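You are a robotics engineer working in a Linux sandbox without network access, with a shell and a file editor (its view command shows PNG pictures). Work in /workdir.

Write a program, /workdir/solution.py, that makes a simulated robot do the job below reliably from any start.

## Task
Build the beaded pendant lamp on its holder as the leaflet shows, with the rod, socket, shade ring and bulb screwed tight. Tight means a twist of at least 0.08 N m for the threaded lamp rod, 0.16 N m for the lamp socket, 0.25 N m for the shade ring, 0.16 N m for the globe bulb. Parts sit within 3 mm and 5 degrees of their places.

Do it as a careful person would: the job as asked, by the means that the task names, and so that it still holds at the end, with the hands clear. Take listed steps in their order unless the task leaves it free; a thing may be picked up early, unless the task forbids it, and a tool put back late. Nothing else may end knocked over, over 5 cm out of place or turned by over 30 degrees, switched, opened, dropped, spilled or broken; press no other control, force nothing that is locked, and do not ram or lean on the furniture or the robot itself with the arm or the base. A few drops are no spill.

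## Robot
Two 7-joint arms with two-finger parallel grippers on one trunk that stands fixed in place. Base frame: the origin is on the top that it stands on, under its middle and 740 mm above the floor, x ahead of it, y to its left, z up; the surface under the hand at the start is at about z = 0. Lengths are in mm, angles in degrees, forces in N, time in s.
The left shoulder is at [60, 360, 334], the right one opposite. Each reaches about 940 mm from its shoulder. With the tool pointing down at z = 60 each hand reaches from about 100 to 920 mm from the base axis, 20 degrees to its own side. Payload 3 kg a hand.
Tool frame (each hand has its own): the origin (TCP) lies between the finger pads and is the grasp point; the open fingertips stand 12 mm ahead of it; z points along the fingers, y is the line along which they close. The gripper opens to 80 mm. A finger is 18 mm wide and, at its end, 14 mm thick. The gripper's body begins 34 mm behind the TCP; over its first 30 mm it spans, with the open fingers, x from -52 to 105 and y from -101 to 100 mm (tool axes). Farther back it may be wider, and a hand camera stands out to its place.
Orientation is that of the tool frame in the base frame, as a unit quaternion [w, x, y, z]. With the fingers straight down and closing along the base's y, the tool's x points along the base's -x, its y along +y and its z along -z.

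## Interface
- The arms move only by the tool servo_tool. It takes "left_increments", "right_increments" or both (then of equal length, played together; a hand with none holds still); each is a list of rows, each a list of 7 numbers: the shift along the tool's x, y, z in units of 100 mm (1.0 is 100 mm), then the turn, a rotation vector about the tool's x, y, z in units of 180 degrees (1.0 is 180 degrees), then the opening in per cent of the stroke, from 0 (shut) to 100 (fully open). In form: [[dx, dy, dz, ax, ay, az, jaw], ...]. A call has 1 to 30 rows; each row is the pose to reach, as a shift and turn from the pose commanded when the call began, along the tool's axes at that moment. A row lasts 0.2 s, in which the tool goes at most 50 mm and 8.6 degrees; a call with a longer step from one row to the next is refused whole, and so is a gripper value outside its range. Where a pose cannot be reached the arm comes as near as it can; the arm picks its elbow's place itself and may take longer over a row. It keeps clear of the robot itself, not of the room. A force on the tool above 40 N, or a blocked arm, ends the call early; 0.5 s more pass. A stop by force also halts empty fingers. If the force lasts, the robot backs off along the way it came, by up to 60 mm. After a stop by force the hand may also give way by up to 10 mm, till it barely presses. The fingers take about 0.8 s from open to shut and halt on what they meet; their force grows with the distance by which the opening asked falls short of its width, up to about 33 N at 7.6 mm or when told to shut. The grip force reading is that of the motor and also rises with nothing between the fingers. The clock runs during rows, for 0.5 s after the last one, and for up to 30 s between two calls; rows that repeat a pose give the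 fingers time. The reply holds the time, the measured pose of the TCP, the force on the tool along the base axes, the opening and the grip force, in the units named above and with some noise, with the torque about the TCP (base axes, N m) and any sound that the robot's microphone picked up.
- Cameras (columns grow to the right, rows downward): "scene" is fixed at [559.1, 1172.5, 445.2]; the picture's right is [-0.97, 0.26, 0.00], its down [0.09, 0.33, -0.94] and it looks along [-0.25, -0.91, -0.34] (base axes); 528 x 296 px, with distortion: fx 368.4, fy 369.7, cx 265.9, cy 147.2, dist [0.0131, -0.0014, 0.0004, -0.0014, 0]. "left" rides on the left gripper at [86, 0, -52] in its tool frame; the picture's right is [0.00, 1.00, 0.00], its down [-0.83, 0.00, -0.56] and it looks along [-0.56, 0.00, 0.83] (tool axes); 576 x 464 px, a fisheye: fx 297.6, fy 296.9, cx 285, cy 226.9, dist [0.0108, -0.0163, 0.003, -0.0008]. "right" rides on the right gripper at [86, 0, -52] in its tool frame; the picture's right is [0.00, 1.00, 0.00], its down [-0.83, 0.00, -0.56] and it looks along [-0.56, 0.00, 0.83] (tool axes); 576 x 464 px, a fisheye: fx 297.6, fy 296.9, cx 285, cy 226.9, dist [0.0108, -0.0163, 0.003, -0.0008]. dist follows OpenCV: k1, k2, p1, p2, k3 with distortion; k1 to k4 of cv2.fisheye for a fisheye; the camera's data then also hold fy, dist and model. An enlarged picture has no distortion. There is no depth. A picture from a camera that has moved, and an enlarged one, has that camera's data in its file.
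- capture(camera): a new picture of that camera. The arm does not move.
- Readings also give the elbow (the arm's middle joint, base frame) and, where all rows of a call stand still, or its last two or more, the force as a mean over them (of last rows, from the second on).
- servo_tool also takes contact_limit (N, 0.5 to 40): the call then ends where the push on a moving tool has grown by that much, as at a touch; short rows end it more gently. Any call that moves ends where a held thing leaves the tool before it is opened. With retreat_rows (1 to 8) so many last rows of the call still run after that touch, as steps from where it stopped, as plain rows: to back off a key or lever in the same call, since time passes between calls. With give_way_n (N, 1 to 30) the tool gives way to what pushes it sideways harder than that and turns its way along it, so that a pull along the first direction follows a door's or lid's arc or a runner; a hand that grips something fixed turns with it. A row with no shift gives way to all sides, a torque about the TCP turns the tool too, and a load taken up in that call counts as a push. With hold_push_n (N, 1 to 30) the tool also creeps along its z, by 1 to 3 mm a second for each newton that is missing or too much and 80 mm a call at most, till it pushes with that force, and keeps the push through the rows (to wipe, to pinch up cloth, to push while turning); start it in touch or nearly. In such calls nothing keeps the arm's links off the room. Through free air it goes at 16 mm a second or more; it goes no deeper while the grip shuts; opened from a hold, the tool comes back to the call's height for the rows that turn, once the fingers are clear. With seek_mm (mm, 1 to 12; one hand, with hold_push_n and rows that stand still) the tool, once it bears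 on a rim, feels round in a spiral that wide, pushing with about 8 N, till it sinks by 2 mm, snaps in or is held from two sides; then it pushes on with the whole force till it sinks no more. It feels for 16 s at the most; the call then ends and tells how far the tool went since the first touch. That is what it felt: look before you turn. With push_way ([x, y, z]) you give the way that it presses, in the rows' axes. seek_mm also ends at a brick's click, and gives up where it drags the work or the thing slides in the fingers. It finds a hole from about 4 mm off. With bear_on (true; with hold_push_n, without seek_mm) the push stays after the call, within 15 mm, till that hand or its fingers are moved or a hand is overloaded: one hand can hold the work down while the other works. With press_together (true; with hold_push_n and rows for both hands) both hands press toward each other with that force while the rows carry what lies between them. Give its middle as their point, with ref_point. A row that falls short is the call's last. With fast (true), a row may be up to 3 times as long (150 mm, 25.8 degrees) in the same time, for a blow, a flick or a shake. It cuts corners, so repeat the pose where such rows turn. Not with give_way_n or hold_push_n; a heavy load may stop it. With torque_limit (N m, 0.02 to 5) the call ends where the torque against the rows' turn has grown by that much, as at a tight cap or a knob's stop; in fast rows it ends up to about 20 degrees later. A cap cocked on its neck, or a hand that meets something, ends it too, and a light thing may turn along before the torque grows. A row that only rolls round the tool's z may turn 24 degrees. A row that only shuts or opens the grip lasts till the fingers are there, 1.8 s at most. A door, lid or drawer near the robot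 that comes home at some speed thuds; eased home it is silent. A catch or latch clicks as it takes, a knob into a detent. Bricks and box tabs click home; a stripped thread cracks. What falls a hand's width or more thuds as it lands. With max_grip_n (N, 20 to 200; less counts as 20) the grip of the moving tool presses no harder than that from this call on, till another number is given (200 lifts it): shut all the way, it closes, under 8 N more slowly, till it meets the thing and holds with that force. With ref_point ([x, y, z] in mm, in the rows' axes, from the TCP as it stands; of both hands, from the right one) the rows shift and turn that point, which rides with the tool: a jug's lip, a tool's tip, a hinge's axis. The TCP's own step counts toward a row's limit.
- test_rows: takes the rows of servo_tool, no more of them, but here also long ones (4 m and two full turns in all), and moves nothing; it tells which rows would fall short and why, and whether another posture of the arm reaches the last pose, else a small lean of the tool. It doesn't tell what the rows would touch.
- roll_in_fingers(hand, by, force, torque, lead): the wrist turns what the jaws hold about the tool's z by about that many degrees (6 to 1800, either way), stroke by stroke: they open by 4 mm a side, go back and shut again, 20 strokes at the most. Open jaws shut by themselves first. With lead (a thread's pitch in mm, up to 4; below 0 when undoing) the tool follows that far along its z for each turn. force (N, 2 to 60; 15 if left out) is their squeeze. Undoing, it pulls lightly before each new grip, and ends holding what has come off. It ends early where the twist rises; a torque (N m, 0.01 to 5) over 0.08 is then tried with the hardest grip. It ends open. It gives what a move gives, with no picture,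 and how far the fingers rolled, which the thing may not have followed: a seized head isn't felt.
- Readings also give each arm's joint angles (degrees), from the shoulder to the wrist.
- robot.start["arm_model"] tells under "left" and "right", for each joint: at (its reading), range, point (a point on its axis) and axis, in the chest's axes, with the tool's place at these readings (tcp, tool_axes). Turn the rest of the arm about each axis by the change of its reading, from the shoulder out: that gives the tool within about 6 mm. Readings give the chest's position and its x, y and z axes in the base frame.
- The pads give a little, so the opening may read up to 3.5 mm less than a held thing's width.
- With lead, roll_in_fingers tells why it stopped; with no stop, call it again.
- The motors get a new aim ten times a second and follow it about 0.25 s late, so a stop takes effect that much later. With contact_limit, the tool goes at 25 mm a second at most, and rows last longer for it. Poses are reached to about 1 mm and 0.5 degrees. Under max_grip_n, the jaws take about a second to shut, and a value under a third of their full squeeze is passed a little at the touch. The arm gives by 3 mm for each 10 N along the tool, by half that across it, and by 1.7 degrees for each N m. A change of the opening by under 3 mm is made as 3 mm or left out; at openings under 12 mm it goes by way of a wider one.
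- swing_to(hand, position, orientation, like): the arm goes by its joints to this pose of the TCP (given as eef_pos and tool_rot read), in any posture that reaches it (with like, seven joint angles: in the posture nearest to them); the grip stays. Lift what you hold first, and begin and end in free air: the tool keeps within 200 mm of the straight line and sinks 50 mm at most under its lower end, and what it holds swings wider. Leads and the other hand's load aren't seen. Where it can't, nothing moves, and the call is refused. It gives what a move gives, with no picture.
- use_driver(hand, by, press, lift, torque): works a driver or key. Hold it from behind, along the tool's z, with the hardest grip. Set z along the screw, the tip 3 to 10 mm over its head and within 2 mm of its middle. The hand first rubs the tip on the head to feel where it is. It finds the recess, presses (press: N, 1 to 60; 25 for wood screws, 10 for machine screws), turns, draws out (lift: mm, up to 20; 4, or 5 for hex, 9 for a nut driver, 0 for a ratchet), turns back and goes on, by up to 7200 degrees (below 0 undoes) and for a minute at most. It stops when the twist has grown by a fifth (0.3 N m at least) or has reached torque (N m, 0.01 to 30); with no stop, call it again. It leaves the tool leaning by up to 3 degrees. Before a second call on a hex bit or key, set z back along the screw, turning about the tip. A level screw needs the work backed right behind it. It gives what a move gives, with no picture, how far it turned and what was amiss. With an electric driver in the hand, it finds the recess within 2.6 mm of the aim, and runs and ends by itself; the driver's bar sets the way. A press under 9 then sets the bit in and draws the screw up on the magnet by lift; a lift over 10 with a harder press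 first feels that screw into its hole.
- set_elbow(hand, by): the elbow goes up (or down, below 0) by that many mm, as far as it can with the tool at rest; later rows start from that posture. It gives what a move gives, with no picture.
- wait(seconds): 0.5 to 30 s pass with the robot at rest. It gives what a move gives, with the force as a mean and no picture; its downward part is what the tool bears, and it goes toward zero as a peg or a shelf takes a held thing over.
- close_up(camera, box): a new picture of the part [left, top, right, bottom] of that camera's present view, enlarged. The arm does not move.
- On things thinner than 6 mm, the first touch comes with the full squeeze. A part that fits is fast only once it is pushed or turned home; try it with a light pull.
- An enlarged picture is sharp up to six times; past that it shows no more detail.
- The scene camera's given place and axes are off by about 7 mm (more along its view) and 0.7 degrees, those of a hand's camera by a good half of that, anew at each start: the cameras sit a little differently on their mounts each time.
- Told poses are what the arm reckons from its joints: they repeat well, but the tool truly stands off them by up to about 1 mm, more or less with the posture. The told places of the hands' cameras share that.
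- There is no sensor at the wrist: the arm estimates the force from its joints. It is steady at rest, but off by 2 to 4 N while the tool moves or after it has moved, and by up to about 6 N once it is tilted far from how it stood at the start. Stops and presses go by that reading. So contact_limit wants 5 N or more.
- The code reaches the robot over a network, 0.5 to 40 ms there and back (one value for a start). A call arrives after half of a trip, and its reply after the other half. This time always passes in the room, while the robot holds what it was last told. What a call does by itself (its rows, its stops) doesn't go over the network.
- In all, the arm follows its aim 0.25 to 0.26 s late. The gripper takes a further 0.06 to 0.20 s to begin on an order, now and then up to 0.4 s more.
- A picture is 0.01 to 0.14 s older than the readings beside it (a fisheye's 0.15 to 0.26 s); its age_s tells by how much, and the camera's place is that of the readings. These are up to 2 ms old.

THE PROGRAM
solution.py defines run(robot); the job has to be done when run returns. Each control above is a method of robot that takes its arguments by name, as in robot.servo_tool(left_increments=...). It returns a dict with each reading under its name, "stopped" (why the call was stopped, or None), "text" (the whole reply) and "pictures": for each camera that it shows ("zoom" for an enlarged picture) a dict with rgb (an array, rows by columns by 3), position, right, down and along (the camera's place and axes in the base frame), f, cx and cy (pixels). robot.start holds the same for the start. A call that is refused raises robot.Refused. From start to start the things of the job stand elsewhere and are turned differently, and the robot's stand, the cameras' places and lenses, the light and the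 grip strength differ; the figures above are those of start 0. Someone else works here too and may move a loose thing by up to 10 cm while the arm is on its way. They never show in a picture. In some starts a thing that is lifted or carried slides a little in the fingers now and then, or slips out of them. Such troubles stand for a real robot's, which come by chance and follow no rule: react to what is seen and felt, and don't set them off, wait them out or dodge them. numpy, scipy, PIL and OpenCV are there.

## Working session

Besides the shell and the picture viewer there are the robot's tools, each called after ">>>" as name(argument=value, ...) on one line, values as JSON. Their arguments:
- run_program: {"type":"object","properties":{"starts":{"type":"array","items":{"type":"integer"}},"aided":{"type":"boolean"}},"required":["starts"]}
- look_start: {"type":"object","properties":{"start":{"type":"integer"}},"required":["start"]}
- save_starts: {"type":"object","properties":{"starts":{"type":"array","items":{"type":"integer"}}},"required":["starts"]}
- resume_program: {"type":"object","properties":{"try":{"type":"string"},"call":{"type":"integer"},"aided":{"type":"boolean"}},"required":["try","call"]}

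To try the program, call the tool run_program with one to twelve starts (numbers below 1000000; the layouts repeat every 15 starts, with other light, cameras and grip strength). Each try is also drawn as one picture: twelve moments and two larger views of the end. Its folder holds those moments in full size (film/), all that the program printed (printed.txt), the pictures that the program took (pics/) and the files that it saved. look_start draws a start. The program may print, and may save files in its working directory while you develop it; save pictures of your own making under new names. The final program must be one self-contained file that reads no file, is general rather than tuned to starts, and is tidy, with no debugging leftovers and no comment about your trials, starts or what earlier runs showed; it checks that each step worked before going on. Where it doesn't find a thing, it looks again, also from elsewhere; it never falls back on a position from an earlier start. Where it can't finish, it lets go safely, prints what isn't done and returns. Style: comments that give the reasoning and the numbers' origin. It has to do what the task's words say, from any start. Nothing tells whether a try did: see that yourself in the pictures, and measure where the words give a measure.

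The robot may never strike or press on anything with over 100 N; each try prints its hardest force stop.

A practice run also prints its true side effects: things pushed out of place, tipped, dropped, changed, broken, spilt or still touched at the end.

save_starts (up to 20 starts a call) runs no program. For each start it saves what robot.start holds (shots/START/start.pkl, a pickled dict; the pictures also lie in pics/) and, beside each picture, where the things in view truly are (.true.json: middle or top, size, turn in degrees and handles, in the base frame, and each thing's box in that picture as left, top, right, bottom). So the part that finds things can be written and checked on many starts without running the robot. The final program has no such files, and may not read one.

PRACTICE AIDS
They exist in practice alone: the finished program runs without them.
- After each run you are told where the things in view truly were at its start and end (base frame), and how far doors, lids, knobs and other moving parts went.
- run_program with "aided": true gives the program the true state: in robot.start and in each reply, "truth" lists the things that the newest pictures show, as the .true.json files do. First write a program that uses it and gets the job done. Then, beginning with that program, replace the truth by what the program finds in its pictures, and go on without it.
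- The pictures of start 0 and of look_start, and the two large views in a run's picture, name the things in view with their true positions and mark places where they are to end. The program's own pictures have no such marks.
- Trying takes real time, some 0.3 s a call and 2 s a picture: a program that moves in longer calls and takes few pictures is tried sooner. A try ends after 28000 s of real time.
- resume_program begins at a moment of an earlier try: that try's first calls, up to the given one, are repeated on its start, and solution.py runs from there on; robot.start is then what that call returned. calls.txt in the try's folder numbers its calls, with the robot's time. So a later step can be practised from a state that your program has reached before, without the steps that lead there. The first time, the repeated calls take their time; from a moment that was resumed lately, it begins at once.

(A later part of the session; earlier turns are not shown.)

```bash
cd /workdir; cat src/10_geometry.py src/20_arm.py
```

```text
from collections import Counter, namedtuple

import cv2
import numpy as np
from scipy import ndimage
from scipy.spatial.transform import Rotation

UP = np.array([0.0, 0.0, 1.0])
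DOWN = np.diag([-1.0, 1.0, -1.0])   # tool axes with the fingers down, closing along y


class Trouble(Exception):
    """A step did not work out; the message says what was seen or felt."""


# ---------------------------------------------------------------- geometry

def unit(v):
    return v / (np.linalg.norm(v, axis=-1, keepdims=True) + 1e-12)


def turn(axis, degrees):
    """Rotation matrix (or a stack of them) about a unit axis."""
    return Rotation.from_rotvec(np.multiply.outer(degrees, axis), degrees=True).as_matrix()


def turn_vector(matrix):
    return Rotation.from_matrix(matrix).as_rotvec(degrees=True)


def turn_onto(a, b):
    """The least rotation that takes the unit vector a to b."""
    return turn(unit(np.cross(a, b)), angle_between(a, b))


def angle_between(a, b):
    return np.degrees(np.arctan2(np.linalg.norm(np.cross(a, b), axis=-1), np.sum(a * b, -1)))


def pointing_down(yaw, pitch=0.0):
    """Tool axes with a level closing line; a positive pitch raises the camera's side."""
    return turn(UP, yaw) @ DOWN @ turn([0, 1, 0], pitch)


def at_height(point, z):
    return np.array([point[0], point[1], z], float)


def apart(a, b):
    """Distance seen from above."""
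    return np.hypot(a[0] - b[0], a[1] - b[1])


Pose = namedtuple("Pose", "foot axis")      # of a turned part: the middle of its lower end, and its axis


class Ball:
    """A ball (x, y, z, radius) to keep clear of."""

    def __init__(self, ball):
        self.centre, self.radius = ball[:3], ball[3]

    def distance(self, points):
        return np.linalg.norm(points - self.centre, axis=-1) - self.radius


class Box:
    """A box to keep clear of; the columns of axes are its edges' directions."""

    def __init__(self, middle, axes, size):
        self.middle, self.axes, self.half = np.array(middle, float), axes, np.array(size) / 2

    def distance(self, points):
        out = np.abs((points - self.middle) @ self.axes) - self.half
        return np.linalg.norm(np.maximum(out, 0), axis=-1) + np.minimum(out.max(-1), 0)


# ---------------------------------------------------------------- arm model and planning

# The trunk as balls (x, y, z, radius): a round foot on the base axis, a plate across it
# and a pole that leans back, whose upper end is given a wide berth.
TRUNK = np.array([[0, 0, 25, 56], [0, 0, 75, 48], [52, 0, 100, 34], [-45, 0, 102, 32], [-80, 0, 106, 36]]
                 + [[-15 - 0.19 * h, 0, 120 + h, 30] for h in range(0, 800, 40)]
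                 + [[-180, 0, z, 110] for z in (1000, 1130)], float)

KEEP_OUT = 34.0     # the controller halts a hand about this far from an arm's foot or shoulder
NO_BALLS = np.zeros((0, 4))


class Linkage:
    """Kinematics of one arm from robot.start["arm_model"], and its shape as balls."""

    def __init__(self, start, side):
        model = start["arm_model"][side]
        axes, origin = np.array(start["chest axes"], float).T, np.array(start["chest position"])
        self.at = np.array(model["at"], float)
        self.low, self.high = np.array(model["range"], float).T
        self.point = np.array(model["point"]) @ axes.T + origin
        self.axis = unit(np.array(model["axis"]) @ axes.T)
        self.tcp = axes @ model["tcp"] + origin
        self.tool = Rotation.from_matrix(axes @ np.array(model["tool_axes"]).T).as_matrix()
        self.cross = np.array([np.cross(np.eye(3), a) for a in self.axis])
        self.link, self.centre, self.radius = map(np.array, zip(*self._shape()))
        # Links that can meet: hand and wrist with the lower links, the forearm's far
        # half with foot and shoulder, and the hand's body with the forearm.
        a, b = np.meshgrid(self.link, self.link, indexing="ij")
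        from_wrist = np.linalg.norm(self.centre - self.point[5], axis=1)
        body = ((self.centre - self.tcp) @ self.tool[:, 2] > -100)[:, None]
        self.pairs = np.nonzero((a >= 6) & (b <= 2) | (a == 7) & (b == 5) & body
                                | (a == 5) & (b <= 1) & (from_wrist < 180)[:, None])

    def _shape(self):
        """(link, centre, radius) of balls that fill the links' outlines in the pictures."""
        shoulder, upper, elbow, wrist = self.point[[1, 2, 3, 5]]
        foot = at_height(shoulder, 0)
        u = unit(upper - shoulder)
        f = self.axis[4] * np.sign(self.axis[4] @ (wrist - elbow))
        mirror = np.sign(self.axis[0, 2])       # the left arm is the right one's mirror image
        a2, a4, a6 = mirror * self.axis[[1, 3, 5]]

        def tool(x, y, z):
            return self.tcp + self.tool @ [x, y, z]

        return [
            (0, foot + [0, 0, 95], 66), (0, foot + [-70, 0, 70], 75), (0, foot + [10, 0, 25], 68),
            (0, foot + [-80, 50, 15], 55), (0, foot + [-80, -50, 15], 55),
            (1, shoulder - 75 * a2, 56), (1, shoulder - 30 * a2, 60), (1, shoulder - 170 * UP, 58),
            (1, shoulder - 60 * a2 - 60 * UP, 56), (1, shoulder - 120 * UP - 15 * a2, 60),
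            (2, shoulder + 30 * a2, 60), (2, shoulder + 75 * a2, 56), (2, shoulder + 170 * u, 58),
            (2, shoulder + 60 * a2 + 60 * u, 56), (2, shoulder + 120 * u + 15 * a2, 60),
            (3, upper - 100 * u, 60), (3, (upper + elbow) / 2 - 45 * u + 30 * a4, 56),
            (3, elbow + 60 * a4, 54), (3, elbow + 20 * a4, 56),
            (4, elbow - 20 * a4, 56), (4, elbow - 60 * a4, 54), (4, wrist - 289 * f, 57),
            (4, (wrist + elbow) / 2 - 147 * f - 30 * a4, 56),
            (5, wrist - 230 * f, 57), (5, wrist - 180 * f + 45 * a6, 45),
            (5, wrist - 135 * f + 80 * a6, 32), (5, wrist - 95 * f + 90 * a6, 34),
            (5, wrist - 50 * f + 92 * a6, 38), (5, wrist + 82 * a6, 48), (5, wrist + 35 * a6, 52),
            (6, wrist, 52), (6, (wrist + tool(0, 0, -207)) / 2, 54), (6, tool(0, 0, -243), 48),
            (6, tool(0, 0, -207), 50), (6, tool(0, 0, -170), 48),
            (7, tool(0, 0, -128), 47), (7, tool(0, -58, -124), 30), (7, tool(0, 58, -124), 30),
            (7, tool(86, 0, -55), 23), (7, tool(62, 0, -85), 15),
            *[(7, tool(-42, y, z), 18) for y in (-10, 10) for z in (-47, -70)],
            *[(7, tool(0, y, -86), 32) for y in (-72, -36, 0, 36, 72)],
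            *[(7, tool(0, y, -58), 25) for y in (-80, -48, -16, 16, 48, 80)]]

    def frames(self, q):
        """Rotation and shift of the eight links, for each row of joint angles."""
        angle = np.radians(q - self.at)[..., None, None]
        rot, shift = np.empty((len(q), 8, 3, 3)), np.zeros((len(q), 8, 3))
        rot[:, 0] = np.eye(3)
        for j, k in enumerate(self.cross):
            joint = np.eye(3) + np.sin(angle[:, j]) * k + (1 - np.cos(angle[:, j])) * (k @ k)
            rot[:, j + 1] = rot[:, j] @ joint
            shift[:, j + 1] = shift[:, j] + (rot[:, j] - rot[:, j + 1]) @ self.point[j]
        return rot, shift

    def pose(self, q):
        rot, shift = self.frames(np.atleast_2d(q))
        return rot[:, 7] @ self.tcp + shift[:, 7], rot[:, 7] @ self.tool

    def balls(self, q, extra=NO_BALLS):
        """Centres and radii of the arm's balls, then of extra ones given in tool axes."""
        link = np.r_[self.link, np.full(len(extra), 7)]
        centre = np.r_[self.centre, self.tcp + extra[:, :3] @ self.tool.T]
        rot, shift = self.frames(np.atleast_2d(q))
        centres = np.einsum("nmab,mb->nma", rot[:, link], centre) + shift[:, link]
        return centres, np.r_[self.radius, extra[:, 3]]

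    def solve(self, q, place, axes, steps=40):
        """Least joint motion from each row of q to the pose, which is also how servo_tool
        moves the arm. Gives the angles and whether they reach it."""
        q = np.array(np.atleast_2d(q), float)
        for step in range(steps + 1):
            rot, shift = self.frames(q)
            tcp = rot[:, 7] @ self.tcp + shift[:, 7]
            twist = Rotation.from_matrix(axes @ (rot[:, 7] @ self.tool).transpose(0, 2, 1)).as_rotvec()
            error = np.c_[(place - tcp) / 300, twist]       # 300 mm weigh as much as a radian
            worst = np.abs(error).max(1)
            if step == steps or worst.max() < 1e-4:
                return q, worst < 2e-3
            axis = np.einsum("njab,jb->nja", rot[:, :7], self.axis)
            point = np.einsum("njab,jb->nja", rot[:, :7], self.point) + shift[:, :7]
            jac = np.concatenate([np.cross(axis, tcp[:, None] - point) / 300, axis], 2)
            square = jac.transpose(0, 2, 1) @ jac + 1e-3 * np.eye(6)
            change = np.degrees(jac @ np.linalg.solve(square, error[..., None]))[..., 0]
            change /= np.maximum(1, np.abs(change).max(1, keepdims=True) / 25)
            q = np.clip(q + change, self.low + 2, self.high - 2)

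    def slack(self, q):
        """Degrees left to the nearest joint limit."""
        return np.minimum(q - self.low, self.high - q).min(-1)


def finger_balls(opening):
    """The fingers in tool axes: 18 x 14 mm at the ends, splayed outward farther back."""
    half = opening / 2
    return np.array([[x, s * (half + out), z, r] for s in (-1, 1) for x, out, z, r in
                     ((-3.5, 7, 6.5, 8), (3.5, 7, 6.5, 8), (0, 7, -1, 10), (0, 12, -12, 11), (0, 24, -26, 12))], float)


def gaps(centres, radius, balls):
    """For each posture and each of its balls, the gap to the nearest of other balls."""
    squares = (centres ** 2).sum(2)[..., None] + (balls[:, :3] ** 2).sum(1)
    between = np.sqrt(np.maximum(squares - 2 * centres @ balls[:, :3].T, 0))
    return (between - balls[:, 3]).min(2) - radius


# A way to come straight down from start to place; above and there are the joint angles at both.
Approach = namedtuple("Approach", "cost start place axes above there")


class Space:
    """The room that one arm has among the things on the table, the trunk and the other arm.
    The work is what fingers and load may touch, though the rest of the arm may not."""

    def __init__(self, linkage, solids, other, opening, load, work=()):
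        self.linkage, self.solids, self.other, self.work = linkage, solids, other, work
        self.extra = np.r_[finger_balls(opening), load]

    def clearances(self, q):
        """For each row of joint angles, the mm left between the arm and itself, to the other
        arm, from its links to the things about, and from fingers and load to them."""
        arm = self.linkage
        centres, radius = arm.balls(q, self.extra)
        link = np.r_[arm.link, np.full(len(self.extra), 8)]         # 8: fingers and load
        shy = radius + np.where(link == 8, 10, KEEP_OUT)
        a, b = arm.pairs
        own = np.linalg.norm(centres[:, a] - centres[:, b], axis=2) - radius[b]
        own = (own - np.where((link[a] > 5) & (link[b] <= 1), shy[a], radius[a])).min(1)
        a, b = link == 8, link <= 2
        tips = np.linalg.norm(centres[:, a, None] - centres[:, None, b], axis=3)
        own = np.minimum(own, (tips - shy[a, None] - radius[b]).min((1, 2)))
        other = gaps(centres, shy, self.other)[:, link > 1].min(1)
        # The balls fit the links more loosely than the hand, so these are given some mm more.
        grown = (radius + np.select([link == 8, link == 7], [0, 2], 10))[link > 2]
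        centres, link = centres[:, link > 2], link[link > 2]
        things = gaps(centres, grown, TRUNK)
        for solid in self.solids:
            things = np.minimum(things, solid.distance(centres) - grown)
        tips = things[:, link == 8].min(1)
        for solid in self.work:
            things = np.minimum(things, solid.distance(centres) - grown)
        links = np.minimum(things, centres[..., 2] - grown + 3)[:, link < 8].min(1)
        return np.c_[own, other, links, tips]

    def gap(self, q):
        return self.clearances(q).min(1)

    def is_free(self, a, b, need):
        """Whether the straight way in joint space keeps the clearance need(q)."""
        q = np.linspace(a, b, int(np.abs(b - a).max() / 2.5) + 2)
        return all((self.gap(part) >= need(part)).all() for part in (q[::5], q))

    def route(self, start, goal, rng, margin=20.0):
        """Postures to pass on the way from start to goal, or None. Two trees of free
        postures grow from the ends till they meet; then the corners are cut."""
        ends = np.array([start, goal])
        spare = np.minimum(self.gap(ends) - 1, margin)
        floor = min(self.linkage.pose(ends)[0][:, 2].min() - 15, 100)

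        def need(q):
            # Near an end the arm may be as close to things as it is there.
            away = np.abs(q[:, None] - ends).max(2)
            wanted = np.minimum((spare + np.maximum(away - 8, 0) * 0.6).min(1), margin)
            return np.where(self.linkage.pose(q)[0][:, 2] < floor, np.inf, wanted)

        if self.is_free(start, goal, need):
            return [goal]
        trees = [[(start, None)], [(goal, None)]]
        for attempt in range(900):
            mine, theirs = trees[attempt % 2], trees[1 - attempt % 2]
            aim = start + rng.uniform() * (goal - start) + rng.normal(0, 20 + attempt / 8, 7)
            aim = np.clip(aim, self.linkage.low + 4, self.linkage.high - 4)
            near = min(mine, key=lambda node: np.linalg.norm(node[0] - aim))
            aim = near[0] + (aim - near[0]) * min(1, rng.uniform(10, 50) / np.abs(aim - near[0]).max())
            if not self.is_free(near[0], aim, need):
                continue
            mine.append((aim, near))
            across = min(theirs, key=lambda node: np.linalg.norm(node[0] - aim))
            if self.is_free(aim, across[0], need):
                halves = [[], []]
                for half, node in zip(halves, (across, mine[-1]) if attempt % 2 else (mine[-1], across)):
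                    while node:
                        half.append(node[0])
                        node = node[1]
                return self._shorten(halves[0][::-1] + halves[1], need)[1:]
        return None

    def _shorten(self, way, need):
        short, i = [way[0]], 0
        while i < len(way) - 1:
            i = next(j for j in range(len(way) - 1, i, -1) if j == i + 1 or self.is_free(way[i], way[j], need))
            short.append(way[i])
        for share in (0.6, 0.4, 0.25):
            for i in range(1, len(short) - 1):
                pulled = short[i] + share * ((short[i - 1] + short[i + 1]) / 2 - short[i])
                if self.is_free(short[i - 1], pulled, need) and self.is_free(pulled, short[i + 1], need):
                    short[i] = pulled
        return short

    def approaches(self, places, axes, rise, now, rng, sweep=0.0, tries=1200):
        """Ways to come straight down by rise mm onto one of the given poses, best first.
        With sweep the wrist must also be free to roll that many degrees either way."""
        arm = self.linkage
        if not len(axes):
            return []
        index = rng.integers(len(axes), size=tries)
        seeds = rng.uniform(arm.low, arm.high, (tries, 7))
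        seeds[::3] = np.clip(now + rng.normal(0, 1, seeds[::3].shape) * [15, 10, 15, 10, 15, 10, 70],
                             arm.low, arm.high)

        def cost(q, clear, slack):
            """Room and distance from the joints' ends count most; then a short way there and
            a forearm that is not twisted, from which the other places are easy to reach."""
            travel = np.abs(q - now) @ [1, 1, 1, 1, 0.8, 0.8, 0.35]
            room = (120 / (np.maximum(clear, 0) + 4)).sum(1) + 150 / (np.maximum(slack, 0) + 2)
            return np.where((clear.min(1) > 0) & (slack >= 2), room + travel / 25 + (q[:, 4] / 50) ** 2, np.inf)

        for kept in (60, 200):      # the second round searches near the best of the first
            there, ok = arm.solve(seeds, places[index], axes[index], 25)
            if not ok.any():
                return []
            there, index = there[ok], index[ok]
            clear, slack = self.clearances(there), arm.slack(there)
            order = np.lexsort((-np.minimum(clear.min(1), slack - 2), cost(there, clear, slack)))[:kept]
            there, index, clear, slack = there[order], index[order], clear[order], slack[order]
            if kept == 60:
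                seeds = np.repeat(there, 10, 0) + rng.normal(0, 10, (10 * len(there), 7))
                index = (np.repeat(index, 10) + rng.integers(-2, 3, len(seeds))) % len(axes)
        for roll in np.linspace(-sweep, sweep, 9) if sweep else ():
            rolled = there + [0, 0, 0, 0, 0, 0, roll]
            clear, slack = np.minimum(clear, self.clearances(rolled)), np.minimum(slack, arm.slack(rolled))
        above = there
        for height in np.linspace(0, rise, int(np.ceil(rise / 15)) + 1)[1:]:
            above, ok = arm.solve(above, places[index] + height * UP, axes[index], 8)
            clear = np.minimum(clear, self.clearances(above))
            slack = np.minimum(slack, np.where(ok, arm.slack(above), 0))
        costs = cost(above, clear, slack)
        return [Approach(costs[i], places[index[i]] + rise * UP, places[index[i]], axes[index[i]], above[i], there[i])
                for i in np.argsort(costs) if np.isfinite(costs[i])]
```

```bash
cd /workdir; cat src/30_hand.py src/35_parts.py
```

```text
# ---------------------------------------------------------------- moving one arm

TABLE = Box([0, 0, -500], np.eye(3), [4000, 4000, 1000])


class Hand:
    """One arm with its gripper. The readings are shared and always the newest."""

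    def __init__(self, robot, readings, side, rng):
        self.robot, self.readings, self.side, self.rng = robot, readings, side, rng
        self.linkage = Linkage(robot.start, side)
        self.base = at_height(self.linkage.point[1], 0)
        self.other = None           # the other hand
        self.load = NO_BALLS        # what it carries, as balls in tool axes
        self.opening = self.width
        self.mount = np.zeros(6)    # how its camera truly sits, see View
        self.top_colour = None      # how the bare top looks to it
        self.take_stock()

    def read(self, name):
        return np.array(self.readings[f"{self.side}_{name}"], float)

    @property
    def place(self):
        return self.read("eef_pos")

    @property
    def axes(self):
        return Rotation.from_quat(np.roll(self.read("tool_rot"), -1)).as_matrix()

    @property
    def joints(self):
        return self.read("joint angles")

    @property
    def width(self):
        return float(self.read("gripper_width"))

    def take_stock(self):
        """Rows count from the commanded pose; where that is unknown, the measured one stands in."""
        self.aim, self.aim_axes = self.place, self.axes

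    def order(self, control, **arguments):
        """Use a control; gives the reason why it stopped early, or an empty text."""
        reply = getattr(self.robot, control)(**arguments)
        self.readings.update(reply)
        stopped = reply["stopped"] or ""
        if "left the tool" in stopped:
            self.take_stock()
            raise Trouble("it slipped out of the fingers")
        return stopped

    def rows(self, place, axes, step, twist):
        shift = self.aim_axes.T @ (place - self.aim)
        roll = turn_vector(self.aim_axes.T @ axes)
        count = int(np.ceil(max(1, np.linalg.norm(shift) / step, np.linalg.norm(roll) / twist)))
        return [[*(shift * share / 100).tolist(), *(roll * share / 180).tolist(), min(self.opening / 0.8, 100.0)]
                for share in np.arange(1, count + 1) / count]

    def move(self, place=None, axes=None, opening=None, step=20.0, twist=8.0, dwell=0, **options):
        """Straight to a pose, in rows of so many mm and degrees; gives why it stopped early."""
        place = self.aim if place is None else np.array(place, float)
        axes = self.aim_axes if axes is None else axes
        if opening is not None:
            self.opening = float(min(opening, 80))
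        rows = self.rows(place, axes, max(step, np.linalg.norm(place - self.aim) / 24), twist)
        stopped = self.order("servo_tool", **{f"{self.side}_increments": rows + rows[-1:] * dwell}, **options)
        if stopped or "hold_push_n" in options or np.linalg.norm(self.place - place) > 5:
            self.take_stock()
        else:
            self.aim, self.aim_axes = place, axes
        return stopped

    def settle(self, place, axes):
        """Go to a pose in free air and take out what the arm lags behind its aim; whether it is there."""
        for _ in range(3):
            self.move(place, axes)
            if np.linalg.norm(self.place - place) < 0.6 and np.abs(turn_vector(self.axes.T @ axes)).max() < 0.4:
                return True
            self.take_stock()
        return np.linalg.norm(self.place - place) < 2

    def reaches(self, place, axes=None):
        """Whether the controller would let the tool go straight to that pose."""
        rows = self.rows(place, self.aim_axes if axes is None else axes, 10, 8)
        return "every row is in reach" in self.robot.test_rows(**{f"{self.side}_increments": rows})["text"]

    def swing(self, posture):
        """To a nearby posture by the joints; whether the controller took it."""
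        place, axes = (value[0] for value in self.linkage.pose(posture))
        try:
            stopped = self.order("swing_to", hand=self.side, position=place.tolist(), like=posture.tolist(),
                                 orientation=np.roll(Rotation.from_matrix(axes).as_quat(), 1).tolist())
        except self.robot.Refused:
            return False
        self.aim, self.aim_axes = place, axes
        if stopped:
            self.take_stock()
            raise Trouble(f"the {self.side} arm was stopped on its way ({stopped})")
        return True

    def balls(self):
        centres, radius = self.linkage.balls(self.joints, np.r_[finger_balls(self.opening), self.load])
        return np.c_[centres[0], radius]

    def stem(self):
        """The part of the arm that cannot make way for the other one."""
        foot = self.linkage.link == 0
        return np.r_[np.c_[self.linkage.centre[foot], self.linkage.radius[foot]],
                     [[*at_height(self.base, z), 62] for z in range(170, 360, 40)]]

    def space(self, solids):
        return Space(self.linkage, solids, self.other.balls(), self.opening, self.load)

    def approaches(self, places, axes, rise, solids, work=(), opening=None, load=NO_BALLS, sweep=0.0):
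        """Ways down onto one of these poses, given that the other arm makes room."""
        space = Space(self.linkage, solids, self.other.stem(), self.opening if opening is None else opening, load, work)
        return space.approaches(places, axes, rise, self.joints, self.rng, sweep)

    def come_to(self, approaches, solids):
        """Go to the start of the best approach that works out, and give that approach, or None."""
        for way in approaches[:60:6]:
            self.other.make_room([self.joints, way.above, way.there], solids)
            if self.travel(way.above, solids) and self.settle(way.start, way.axes) and self.reaches(way.place):
                return way
        return None

    def travel(self, posture, solids):
        """Round the solids to a posture, in legs short enough that swing_to keeps to the plan;
        whether it got there."""
        space = self.space(solids + [TABLE])
        for leg in (60, 30, 30, 30, 15, 15, 15, 15):
            way = space.route(self.joints, posture, self.rng)
            if not way or all(self._follow(corner, leg) for corner in way):
                return bool(way)
        return False

    def _follow(self, corner, leg):
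        start = self.joints
        count = int((np.abs(corner - start) * [1, 1, 1, 1, 1, 1, 0.5]).max() / leg) + 1
        for posture in np.linspace(start, corner, count + 1)[1:]:
            if not (self.swing(posture) or self.swing((self.joints + posture) / 2) and self.swing(posture)):
                # swing_to shuns tightly folded postures; plain rows take the arm out of them.
                step = (posture - self.joints) * min(1, 15 / np.abs(posture - self.joints).max())
                self.move(*(value[0] for value in self.linkage.pose(self.joints + step)), contact_limit=15)
                return False
        return True

    def make_room(self, postures, solids):
        """Rest where the other arm, in and between those postures, has the most room."""
        centres, radius = self.other.linkage.balls(
            np.concatenate([np.linspace(a, b, 5) for a, b in zip(postures, postures[1:])]))
        moving = self.other.linkage.link > 1
        busy = np.c_[centres[:, moving].reshape(-1, 3), np.tile(radius[moving], len(centres))]
        # Rest postures: the upper arm near upright and the hand folded in or raised.
        rests = np.array([self.joints] + [[heading, lean, 0, elbow, 0, wrist, -45]
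                                          for heading in range(-105, 76, 15)
                                          for lean, elbow, wrist in ((-25, 130, 75), (-10, 75, 90), (15, 70, 90))])
        room = np.minimum(Space(self.linkage, [], busy, self.opening, self.load).clearances(rests)[:, 1], 70)
        score = room - np.abs(rests - self.joints)[:, :4].sum(1) / 25
        score[1:] -= np.where(self.space(solids).gap(rests[1:]) > 25, 4, np.inf)
        for best in np.argsort(-score)[:3]:
            if best == 0 or room[0] > 35 or self.travel(rests[best], solids):
                return

    def _view(self, picture):
        return View(picture, self.mount, np.r_[TRUNK, self.balls(), self.other.balls()])

    def look(self):
        self.order("wait", seconds=0.5)     # a picture is up to 0.26 s older than its pose
        return self._view(self.robot.capture(camera=self.side)["pictures"][self.side])

    def enlarge(self, view, point, size):
        """A close-up of what lies within size mm of a point, if that shows more than the view."""
        half = max(40, size * view.scale(point))        # past that a close-up gets no sharper
        if half > 150:
            return view
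        middle = np.clip(view.project(point), half, view.size - half)
        box = np.r_[middle - half, middle + half].astype(int).tolist()
        return self._view(self.robot.close_up(camera=self.side, box=box)["pictures"]["zoom"])

    def look_at(self, shape, pose, reach):
        """A close-up that holds the shape, if that is within reach mm of the pose."""
        size = np.hypot(shape.radius, shape.height / 2) + reach + 4
        return self.enlarge(self.look(), shape.middle(pose), size)


# ---------------------------------------------------------------- the parts

class Lathe:
    """A turned shape, given by its half section: (radius, height) corners, anticlockwise."""

    ANGLES = np.linspace(0, 2 * np.pi, 73)
    CELL = 0.25

    def __init__(self, section):
        self.corners = corners = np.array(section, float)
        self.radius, self.height = corners.max(0)
        sides = np.roll(corners, -1, 0) - corners
        normals = unit(sides[:, ::-1] * [1, -1])
        before = np.roll(normals, 1, 0)
        sharp = np.sum(normals * before, 1) < 0.85          # bends of over 30 degrees show as rims
        self.rims = corners[sharp & (corners[:, 0] > 0)]
        first = np.where(sharp[:, None], normals, unit(normals + before))
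        last = np.where(np.roll(sharp, -1)[:, None], normals, np.roll(first, -1, 0))
        counts = np.clip(np.linalg.norm(sides, axis=1) / 1.5, 2, 60).astype(int)
        self.skin = np.concatenate([np.linspace([*c, *a], [*(c + s), *b], n)       # r, z and their normal
                                    for c, s, a, b, n in zip(corners, sides, first, last, counts)])
        filled = np.zeros(np.int32(corners.max(0)[::-1] / self.CELL) + 9, np.uint8)
        cv2.fillPoly(filled, [np.int32(corners / self.CELL + [0, 4])], 1)
        self.filled = cv2.erode(filled, np.ones((3, 3))) > 0

    def middle(self, pose):
        return pose.foot + pose.axis * self.height / 2

    def outline(self, pose, eye):
        """Points on the rims and the silhouette that are seen from eye, and the edges' directions."""
        foot, axis = pose
        ahead = unit(np.cross(np.cross(axis, eye - foot + 1e-6), axis))
        frame = np.c_[ahead, np.cross(axis, ahead), axis]
        eye = (eye - foot) @ frame
        out = np.c_[np.cos(self.ANGLES), np.sin(self.ANGLES), 0 * self.ANGLES]

        def spun(rz):
            return rz[:, 0, None, None] * out + rz[:, 1, None, None] * UP

        points, along = [spun(self.rims).reshape(-1, 3)], [np.tile(np.cross(UP, out), (len(self.rims), 1))]
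        skin = np.dstack([spun(self.skin[:, :2]), spun(self.skin[:, 2:])])
        facing = np.sum((eye - skin[..., :3]) * skin[..., 3:], 2)
        for a, b in ((np.s_[:-1], np.s_[1:]), (np.s_[:, :-1], np.s_[:, 1:])):
            flips = (facing[a] * facing[b] < 0) & (np.abs(skin[a] - skin[b])[..., :3].max(2) > 1e-3)
            share = (facing[a][flips] / (facing[a] - facing[b])[flips])[:, None]
            edge = skin[a][flips] * (1 - share) + skin[b][flips] * share
            points.append(edge[:, :3])
            along.append(unit(np.cross(edge[:, 3:], eye - edge[:, :3])))
        points, along = np.concatenate(points), np.concatenate(along)
        # A point is hidden if the way from it to the eye leads through the body.
        way = points[:, None] + unit(eye - points)[:, None] * np.geomspace(0.8, 2.5 * self.radius, 60)[:, None]
        r = np.minimum(np.hypot(way[..., 0], way[..., 1]) / self.CELL, self.filled.shape[1] - 1)
        z = np.clip(way[..., 2] / self.CELL + 4, 0, self.filled.shape[0] - 1)
        seen = ~self.filled[z.astype(int), r.astype(int)].any(1)
        return points[seen] @ frame.T + foot, along[seen] @ frame.T


def bead(radius, height):
    """An ellipsoid (radius over the ribs) with flat ends and a chamfered bore."""
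    end = np.arccos(11 / radius)
    belly = [(radius * np.cos(a), height / 2 * (1 + np.sin(a) / np.sin(end))) for a in np.linspace(-end, end, 9)]
    return [(5.7, 1), (6.7, 0), *belly, (6.7, height), (5.7, height - 1)]


class Nut:
    """The lower end of the rod, with its hexagon nut turned by yaw degrees."""

    SHAFT = Lathe([(0, 18), (5, 18), (5, 46), (0, 46)])
    SHAFT.rims = SHAFT.rims[:0]
    height = 30.0

    def __init__(self, yaw):
        self.corners = 8.5 * turn(UP, yaw + np.arange(0, 361, 60.0))[..., 0]

    def outline(self, pose, eye):
        tilt = turn_onto(UP, pose.axis)
        ahead = unit(at_height((eye - pose.foot) @ tilt, 0))
        points, along = [], []
        for a, b in zip(self.corners, self.corners[1:]):
            for z in (13, 18) if (a + b) @ ahead > 5 else (18,):
                edge = np.linspace(a, b, 12)[1:-1]
                edge = edge[(edge @ ahead > 0) | (np.abs(edge @ np.cross(UP, ahead)) > 5.8)]     # not behind the rod
                points.append((edge + z * UP) @ tilt.T + pose.foot)
                along.append(np.tile(tilt @ unit(b - a), (len(edge), 1)))
        shaft = self.SHAFT.outline(pose, eye)
        return np.concatenate([*points, shaft[0]]), np.concatenate([*along, shaft[1]])


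class Part(Lathe):
    """A kind of part. grip: where along its axis the pads take it; width: what the jaws read
    there; wall: distance of the gripped wall from its axis; stands: height of its foot where it is
    laid out; lies: the tilts at which it can rest when fallen; even: whether both ends are alike."""

    def __init__(self, name, section, grip, width, wall=0.0, stands=0.0, lies=(), even=False):
        super().__init__(section)
        self.name, self.grip, self.width, self.wall = name, grip, width, wall
        self.stands, self.lies, self.even = stands, lies, even

    def resting(self, place, axis, level):
        """The pose with its middle over that place and its lowest point at that level."""
        lowest = (self.corners @ [-np.hypot(*axis[:2]), axis[2]]).min()
        return Pose(at_height(place - axis * self.height / 2, level - lowest), axis)

    def balls(self, pose):
        """Balls that wrap it."""
        size = max(min(self.radius, self.height / 2), 10)
        ring = (self.radius - size) * turn(UP, np.arange(0, 360, 30.0))[..., 0] if self.radius > size + 4 else [0 * UP]
        heights = np.linspace(min(size, self.height / 2), max(self.height - size, self.height / 2), int(self.height / size))
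        centres = np.array([out + z * UP for out in ring for z in set(heights)])
        return np.c_[centres @ turn_onto(UP, pose.axis).T + pose.foot, np.full(len(centres), size * 1.25)]


# The sections were measured in calibrated close-ups; they are good to about 0.2 mm.
ROD = Part("rod", [(0, 0), (4, 0), (5, 1), (5, 13), (8, 13), (8, 18), (5, 18), (5, 193), (4, 194), (0, 194)],
           grip=181, width=9.6, stands=14, lies=[91])
CANOPY = Part("canopy", [(5.6, 27), (57, 8), (57, 0), (60, 0), (60, 11), (14, 28.5), (14, 38.9), (13, 40),
                         (6.6, 40), (5.6, 39)], grip=41.5, width=27, lies=[148])
COLLAR = Part("collar", [(5.6, 1), (6.6, 0), (10.5, 0), (12, 1.5), (12, 10.5), (10.5, 12), (6.6, 12), (5.6, 11)],
              grip=6, width=23, lies=[90], even=True)
LARGE = Part("large bead", bead(25.8, 42), grip=22, width=50, lies=[40, 65, 90], even=True)
MEDIUM = Part("medium bead", bead(21.5, 35), grip=18.5, width=41, lies=[40, 65, 90], even=True)
SMALL = Part("small bead", bead(17, 28), grip=15, width=32.5, lies=[40, 65, 90], even=True)
CUP = Part("socket cup", [(5.6, 0), (22.5, 0), (23.5, 1), (23.5, 13.5), (23, 14), (21, 14), (20, 13), (20, 3.7),
                          (5.6, 3.7)], grip=7, width=46, lies=[90, 180])
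SOCKET = Part("socket", [(5, 0), (18.8, 0), (18.8, 13), (23, 13), (23, 15), (18.8, 15), (18.8, 46.5), (17.3, 48),
                         (14.6, 48), (13.4, 46.8), (13.4, 26), (5, 26)], grip=40, width=37, lies=[97.5, 180])
SHADE = Part("shade", [(19.4, 0), (70, 0), (70, 40), (67, 40), (66.5, 3.5), (19.4, 3.5)],
             grip=31, width=2.5, wall=68.5, lies=[180])
RING = Part("shade ring", [(19.4, 0), (25.3, 0), (26, 1), (26, 12), (25.3, 13), (20.4, 13), (19.4, 11.8)],
            grip=6.5, width=51, lies=[90], even=True)
BULB = Part("bulb", [(0, 0), (9.5, 0), (12.3, 3), (12.3, 21), (14.7, 21),
                     *[(24 * np.cos(a), 52.5 + 24 * np.sin(a)) for a in np.radians(np.linspace(-42, 90, 12))]],
            grip=53, width=46, stands=6, lies=[77])

BUSH = Lathe([(5.2, 21), (10, 21), (10, 33.8), (9.2, 34.8), (6.1, 34.9), (5.2, 33.7)])
TIP = Lathe([(0, 174), (5, 174), (5, 193), (4, 194), (0, 194)])         # the rod's upper end
TIP.rims = TIP.rims[1:]

# The leaflet's steps. seat: height of the part's foot on the lamp; lead: its thread's pitch;
# thread: how far it screws in; torque: what the wrist tightens it with, which is 1.6 to 1.9 times
# what the task asks, as the arm only estimates it.
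Step = namedtuple("Step", "part seat lead thread torque", defaults=(0, 0, 0))
STEPS = [Step(ROD, 22, 1.0, 6, 0.14), Step(CANOPY, 18), Step(COLLAR, 58), Step(LARGE, 70), Step(COLLAR, 112),
         Step(MEDIUM, 124), Step(COLLAR, 159), Step(SMALL, 171), Step(CUP, 199), Step(SOCKET, 204, 1.0, 4, 0.3),
         Step(SHADE, 219), Step(RING, 222, 2.0, 6, 0.4), Step(BULB, 230, 3.6, 9, 0.3)]
```

```bash
cd /workdir; cat src/40_view.py src/45_holder.py src/46_fixtures.py
```

```text
# ---------------------------------------------------------------- pictures

class View:
    """A picture with its camera. The mount (shift in mm and turn in degrees, in the camera's
    own axes) says how the camera truly sits compared with its told pose."""

    def __init__(self, picture, mount, robot_balls=NO_BALLS):
        self.rgb, self.robot_balls = picture["rgb"], robot_balls
        self.size = np.array(self.rgb.shape[1::-1])
        self.centre = np.array([picture["cx"], picture["cy"]])
        self.focal = np.array([picture["f"], picture.get("fy", picture["f"])])
        self.fisheye = picture["dist"] if picture.get("model") == "fisheye" else None
        self.told_place = np.array(picture["position"], float)
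        self.told_axes = Rotation.from_matrix(np.c_[picture["right"], picture["down"], picture["along"]]).as_matrix()
        self._edges, self._free = {}, None
        self.remount(mount)

    def remount(self, mount):
        self.place = self.told_place + self.told_axes @ mount[:3]
        self.axes = self.told_axes @ Rotation.from_rotvec(mount[3:], degrees=True).as_matrix()
        return self

    def _bend(self, angle):
        return angle * np.polyval([*self.fisheye[::-1], 1], angle ** 2)

    def project(self, points):
        local = (points - self.place) @ self.axes
        if self.fisheye is None:
            return self.centre + self.focal * local[..., :2] / np.maximum(local[..., 2:], 1e-3)
        off = np.linalg.norm(local[..., :2], axis=-1, keepdims=True) + 1e-9
        angle = np.minimum(np.arctan2(off, local[..., 2:]), 1.6)
        return self.centre + self.focal * local[..., :2] / off * self._bend(angle)

    def rays(self, pixels):
        flat = (pixels - self.centre) / self.focal
        off = np.linalg.norm(flat, axis=-1, keepdims=True) + 1e-9
        table = np.linspace(0, 1.6, 200)
        angle = np.arctan(off) if self.fisheye is None else np.interp(off, self._bend(table), table)
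        return np.concatenate([flat / off * np.sin(angle), np.cos(angle)], -1) @ self.axes.T

    def on_level(self, pixels, z):
        """Where the pixels' rays meet the height z; rays that never do end far away."""
        rays = self.rays(pixels)
        return self.place + rays * (self.place[2] - z) / np.maximum(-rays[..., 2:], 1e-3)

    def shows(self, pixels, border=0):
        return ((pixels >= border) & (pixels <= self.size - 1 - border)).all(-1)

    def scale(self, point):
        """Pixels for each mm at that point."""
        return np.abs(self.project(point + self.axes[:, 0] / 2) - self.project(point - self.axes[:, 0] / 2))[0]

    def unhidden(self, points):
        """Whether points lie in the picture, and not behind the robot."""
        if self._free is None:
            rays = self.rays(np.dstack(np.meshgrid(*(np.arange(2.0, n, 4) for n in self.size))))
            towards = self.robot_balls[:, :3] - self.place
            grazing = (towards ** 2).sum(1) - (1.3 * self.robot_balls[:, 3]) ** 2      # balls miss the corners
            self._free = (rays @ towards[grazing > 0].T < np.sqrt(grazing[grazing > 0])).all(2)
            self._free &= rays @ self.axes[:, 2] > 0.45         # the fisheye's corners are black
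        pixels = self.project(points)
        cells = np.clip(pixels // 4, 0, np.array(self._free.shape[::-1]) - 1).astype(int)
        return self.shows(pixels, 2) & self._free[cells[..., 1], cells[..., 0]]

    def colours(self):
        """Logarithms of red over green, of blue over green and of the brightness."""
        red, green, blue = cv2.split(np.log(cv2.GaussianBlur(self.rgb.astype(np.float32), (0, 0), 1.2) + 8))
        return np.dstack([red - green, blue - green, (red + green + blue) / 3])

    def edges(self, blur):
        """The picture's structure tensor at that blur in pixels: two channels for the edges'
        doubled direction and one for their strength. Logarithms make it alike in any light."""
        blur = round(1.25 ** round(np.log(max(blur, 1)) / np.log(1.25)), 2)
        if blur not in self._edges:
            smooth = cv2.GaussianBlur(np.log(self.rgb.astype(np.float32) + 12), (0, 0), blur)
            x, y = (cv2.Sobel(smooth, -1, *order, scale=blur / 8) for order in ((1, 0), (0, 1)))
            mix = np.ones((1, 3)) / 3
            self._edges[blur] = cv2.merge([cv2.transform(c, mix) for c in (x * x - y * y, 2 * x * y, x * x + y * y)])
        return self._edges[blur]

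    def trace(self, points, along):
        """An outline in the picture: the indices of the points kept, their pixels and normals."""
        pixels = self.project(points)
        normals = unit(self.project(points + 0.1 * along) - pixels)[:, ::-1] * [1, -1]
        cells = np.round(pixels / max(2.0, self.scale(points.mean(0)) * 0.7)) @ [1, 9999]
        kept = np.unique(cells, return_index=True)[1]           # where points crowd, one stands for all
        return kept, pixels[kept], normals[kept]


def sample(image, pixels):
    """An image's values at a row or a grid of pixels."""
    values = cv2.remap(image, np.float32(pixels if pixels.ndim == 3 else pixels[None]), None, cv2.INTER_LINEAR)
    return values if pixels.ndim == 3 else values[0]


FAINT = 0.02 ** 2       # edge strength that counts half: a step of about 5 % in brightness


def doubled(normals):
    return np.c_[normals[:, 0] ** 2 - normals[:, 1] ** 2, 2 * normals[:, 0] * normals[:, 1]]


def agreement(view, outline, blur):
    """How well the picture's edges follow an outline: near 1 on true edges, 0 by chance."""
    _, pixels, normals = view.trace(*outline)
    edges = sample(view.edges(blur * view.scale(outline[0].mean(0))), pixels)
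    return np.mean(np.sum(edges[:, :2] * doubled(normals), 1) / (edges[:, 2] + FAINT))


def slide(view, outline, reach, blur):
    """Shift an outline over the picture by up to reach mm. Gives the best agreement, and the
    ray on which the outline's middle then lies."""
    middle = outline[0].mean(0)
    scale = view.scale(middle)
    step = max(1, int(blur * scale))
    edges = view.edges(blur * scale)[::step, ::step]
    field = edges[..., :2] / (edges[..., 2:] + FAINT)
    _, pixels, normals = view.trace(*outline)
    span = int(reach * scale / step) + 1
    cells = np.round(pixels / step).astype(int) + span
    field = np.pad(field, ((2 * span,) * 2, (2 * span,) * 2, (0, 0)))
    total = np.zeros((2 * span + 1, 2 * span + 1, 2), np.float32)
    for (x, y), weight in zip(cells, doubled(normals).astype(np.float32)):
        if 0 <= x < field.shape[1] - 2 * span and 0 <= y < field.shape[0] - 2 * span:
            total += field[y:y + 2 * span + 1, x:x + 2 * span + 1] * weight
    total = total.sum(2) / len(cells)
    best = np.array(np.unravel_index(total.argmax(), total.shape)[::-1])
    return total.max(), view.rays(view.project(middle) + (best - span) * step)


def pair_up(view, outline, reach):
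    """For an outline's points, the nearest edges within reach mm. Gives a function that tells,
    for those points in a new place, how many mm they miss these edges by, weighted."""
    scale = view.scale(outline[0].mean(0))
    kept, pixels, normals = view.trace(*outline)
    offsets = np.linspace(-1, 1, 17) * max(reach * scale, 2.5)
    edges = sample(view.edges(reach * scale / 4), pixels[:, None] + offsets[:, None] * normals[:, None])
    across = np.maximum(np.sum(edges[..., :2] * doubled(normals)[:, None], 2), 0)
    strength = np.sqrt(across)
    left, mid, right = strength[:, :-2], strength[:, 1:-1], strength[:, 2:]
    merit = (mid > left) * (mid >= right) * np.sqrt(mid) * np.exp(-np.linspace(-1, 1, 15) ** 2)
    pick = np.arange(len(kept)), merit.argmax(1)
    finer = (left - right)[pick] / np.minimum(2 * (left - 2 * mid + right)[pick], -1e-9)
    found = pixels + normals * (offsets[1:-1][pick[1]] + np.clip(finer, -1, 1) * (offsets[1] - offsets[0]))[:, None]
    weight = (merit[pick] > 0) * (across / (edges[..., 2] + FAINT))[:, 1:-1][pick]
    return lambda points: weight * np.sum((view.project(points[kept]) - found) * normals, 1) / scale


def solve(misses, start, spread, tolerance):
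    """Robust Gauss-Newton steps on misses(x), with x kept near 0 by its spread. Misses beyond
    the tolerance fade out; as neighbours err alike, all of them weigh as much as 30 would."""
    x = np.array(start, float)
    miss = misses(x)
    slope = np.array([misses(x + 0.05 * row) - miss for row in np.eye(len(x))]).T / 0.05
    change = np.zeros(len(x))
    for _ in range(8):
        weight = 30 / len(miss) / 0.15 ** 2 / (1 + ((miss + slope @ change) / tolerance) ** 2) ** 2
        firm = np.diag(np.array(spread, float) ** -2)
        change = -np.linalg.solve(slope.T * weight @ slope + firm, slope.T * weight @ miss + firm @ x)
    return x + change


def fit(views, shape, pose, spread):
    """Lay a shape's outline on the pictures' edges. The spread says how far it may be from
    the given pose: sideways and in height (mm), and in tilt (degrees)."""
    middle = pose.foot + pose.axis * shape.height / 2
    across = np.linalg.svd(pose.axis[None])[2][1:]

    def moved(x):
        rotation = Rotation.from_rotvec(x[3:] @ across, degrees=True).as_matrix()
        return rotation, middle + x[:3] - rotation @ middle

    x, found = np.zeros(5), pose
    for reach in (3.0, 2.0, 1.2, 0.8, 0.6):
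        rotation, shift = moved(x)
        outlines = [shape.outline(found, view.place) for view in views]
        pairs = [(pair_up(view, outline, reach), (outline[0] - shift) @ rotation) for view, outline in zip(views, outlines)]

        def misses(x):
            rotation, shift = moved(x)
            return np.concatenate([miss(points @ rotation.T + shift) for miss, points in pairs])

        x = solve(misses, x, np.array(spread)[[0, 0, 1, 2, 2]], reach / 2)
        rotation, shift = moved(x)
        found = Pose(rotation @ pose.foot + shift, rotation @ pose.axis)
    return found


def shifted(view, shape, pose, reach, spread):
    """Slide a shape's outline to where it fits the picture best: (agreement, pose). The picture
    gives a ray; the place on it is the likeliest by the spread."""
    outline = shape.outline(pose, view.place)
    score, ray = slide(view, outline, reach, min(0.5 + reach / 20, 1.3))
    start, firm = view.place - outline[0].mean(0), np.array(spread, float)[[0, 0, 1]] ** -2
    return score, Pose(pose.foot + start - ray * (firm * start @ ray) / (firm * ray @ ray), pose.axis)


def sight(view, shape, pose, reach, spread):
    """Find a shape within reach mm of a pose: (agreement, pose)."""
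    pose = fit([view], shape, shifted(view, shape, pose, reach, spread)[1], spread)
    return agreement(view, shape.outline(pose, view.place), 0.35), pose


# ---------------------------------------------------------------- the holder as a gauge for the cameras

def holder_outline(eye):
    """Board, strap, screw heads and bush, in the holder's own axes (x along the strap)."""
    points, along = ([part] for part in BUSH.outline(Pose(np.zeros(3), UP), eye))
    for corner in ([80, 80, 18], [48, 11, 21]):
        corners = np.array([[1, 1, 1], [-1, 1, 1], [-1, -1, 1], [1, -1, 1]]) * corner
        for a, b in zip(corners, np.roll(corners, 1, 0)):
            points.append(np.linspace(a, b, int(np.abs(b - a).max() / 4))[1:-1])
            along.append(np.tile(unit(b - a), (len(points[-1]), 1)))
    out = turn(UP, np.arange(0, 360, 20.0))[..., 0]
    for screw in [(x, y, 18.5) for x in (-68, 68) for y in (-68, 68)] + [(-36, 0, 21.5), (36, 0, 21.5)]:
        points.append(screw + 3.6 * out)
        along.append(np.cross(UP, out))
    return np.concatenate(points), np.concatenate(along)


def calibrate(views, place, yaw):
    """Find how a camera sits, and the holder's place and yaw, so that all its views of the holder
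    agree: (agreement, place, yaw, mount). The views are left with that mount."""
    def unpack(x):
        for view in views:
            view.remount(x[4:])
        return turn(UP, yaw + x[3]), place + x[:3]

    x = np.zeros(10)
    spread = [10, 10, 0.3, 5, 3, 3, 7, 0.4, 0.4, 0.4]       # the last six: the camera's stated errors
    for reach in (12, 10, 8, 6, 4, 2.5, 1.5, 1, 1):
        axes, origin = unpack(x)
        own = [holder_outline((view.place - origin) @ axes) for view in views]
        outlines = [(points @ axes.T + origin, along @ axes.T) for points, along in own]
        pairs = [pair_up(view, outline, reach) for view, outline in zip(views, outlines)]

        def misses(x):
            axes, origin = unpack(x)
            return np.concatenate([miss(points @ axes.T + origin) for miss, (points, _) in zip(pairs, own)])

        x = solve(misses, x, spread, reach / 2)
    origin = unpack(x)[1]
    score = np.median([agreement(view, outline, 0.5) for view, outline in zip(views, outlines)])
    return score, at_height(origin, 0), yaw + x[3], x[4:]


# ---------------------------------------------------------------- the table seen from above

CELL = 5.0
PLAN = np.stack(np.meshgrid(np.arange(-400, 1000, CELL), np.arange(-900, 900, CELL), 0.0, indexing="ij"), -1)[:, :, 0]


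def ramp(values, low, high):
    return np.clip((values - low) / (high - low), 0, 1)


def top_colour(view):
    """The colour of the bare top, which the robot's feet stand on."""
    near = PLAN[(np.abs(PLAN[..., 0] - 150) < 80) & (np.abs(PLAN[..., 1]) < 300)]
    near = near[view.unhidden(near)]
    return np.median(sample(view.colours(), view.project(near)), 0)


def materials(view, top):
    """For each pixel, how much it looks like the bare top, like wood and like paper.
    Shadows shift the top's colour by up to 0.08 and darken it by 0.5; things differ by more."""
    change = view.colours() - top
    bare = 1 - ramp(np.linalg.norm(change / [0.09, 0.09, 0.7], axis=2), 0.8, 1.2)
    wood = ramp(change[..., 0] - change[..., 1], 0.28, 0.42)
    paper = (1 - bare) * (1 - wood) * ramp(change[..., 2], 0.1, 0.45)
    return np.float32(np.dstack([bare, wood, paper]))


def mean_materials(looks, points):
    """The materials at points, as a mean over the views that show them (0 where none does).
    looks holds views with their materials."""
    seen = [view.unhidden(points)[..., None] for view, _ in looks]
    total = sum(sample(image, view.project(points)) * ok for (view, image), ok in zip(looks, seen))
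    return np.float32(total / np.maximum(sum(seen), 1))


def patch(xs, ys, z, weights):
    """Marks on a level grid: x, y, z and shares of the weights for (bare, wood, paper)."""
    return [(x, y, z, *np.array(weights) / (len(xs) * len(ys))) for x in xs for y in ys]


def frame(half, z, weights):
    """Marks along the sides of a square."""
    side = np.linspace(-half, half, 7)
    return patch(side, [-half, half], z, weights) + patch([-half, half], side, z, weights)


# The holder is a board 160 mm square, with a steel strap along its x.
HOLDER_MARKS = (frame(73, 18, (0, 0.25, 0)) + frame(94, 18, (0.25, -0.5, 0))
                + patch([-40, -25, 25, 40], [0], 18, (0, -0.1, 0)) + patch([0], [-40, -25, 25, 40], 18, (0, 0.1, 0)))
# The leaflet is a sheet of 420 x 297 mm that leans back on a prop; its origin is its foot edge.
LEAN = 27.0
LEAFLET_MARKS = (patch([8], np.linspace(-195, 195, 11), 15, (0, 0, 0.25))
                 + patch([-8], np.linspace(-195, 195, 11), 0, (0.25, 0, 0))
                 + [mark for z in (40, 120, 200, 250) for x in [z * np.tan(np.radians(LEAN))]
                    for mark in patch([x], [-200, -100, 0, 100, 200], z, (0, 0, 0.125))
                    + patch([x], [-222, 222], z, (0, 0, -0.1))])


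def best_place(looks, marks, yaws):
    """Where on the top, and how turned, a thing's marks fit best: (score, place, yaw)."""
    marks = np.array(marks)
    levels = {z: np.pad(mean_materials(looks, PLAN + z * UP), ((60, 60), (60, 60), (0, 0))) for z in set(marks[:, 2])}
    layers = [levels[mark[2]] @ np.float32(mark[3:]) for mark in marks]
    best = (-np.inf, None, None)
    for yaw in yaws:
        cells = np.round(marks[:, :3] @ turn(UP, yaw).T / CELL).astype(int) + 60
        score = sum(layer[x:x + PLAN.shape[0], y:y + PLAN.shape[1]] for layer, (x, y, _) in zip(layers, cells))
        if score.max() > best[0]:
            best = (score.max(), PLAN.reshape(-1, 3)[score.argmax()], yaw)
    return best


def table_top(looks):
    """Which cells lie on the table: those within the hull of its larger bare stretches."""
    bare = ndimage.binary_opening(mean_materials(looks, PLAN)[..., 0] > 0.4, iterations=3)
    labels = ndimage.label(bare)[0]
    sizes = np.bincount(labels[bare])
    hull = cv2.convexHull(cv2.findNonZero(np.uint8(bare & (sizes[labels] > sizes.max() / 20))))
    return cv2.fillConvexPoly(np.zeros(bare.shape, np.uint8), hull, 1) > 0
```

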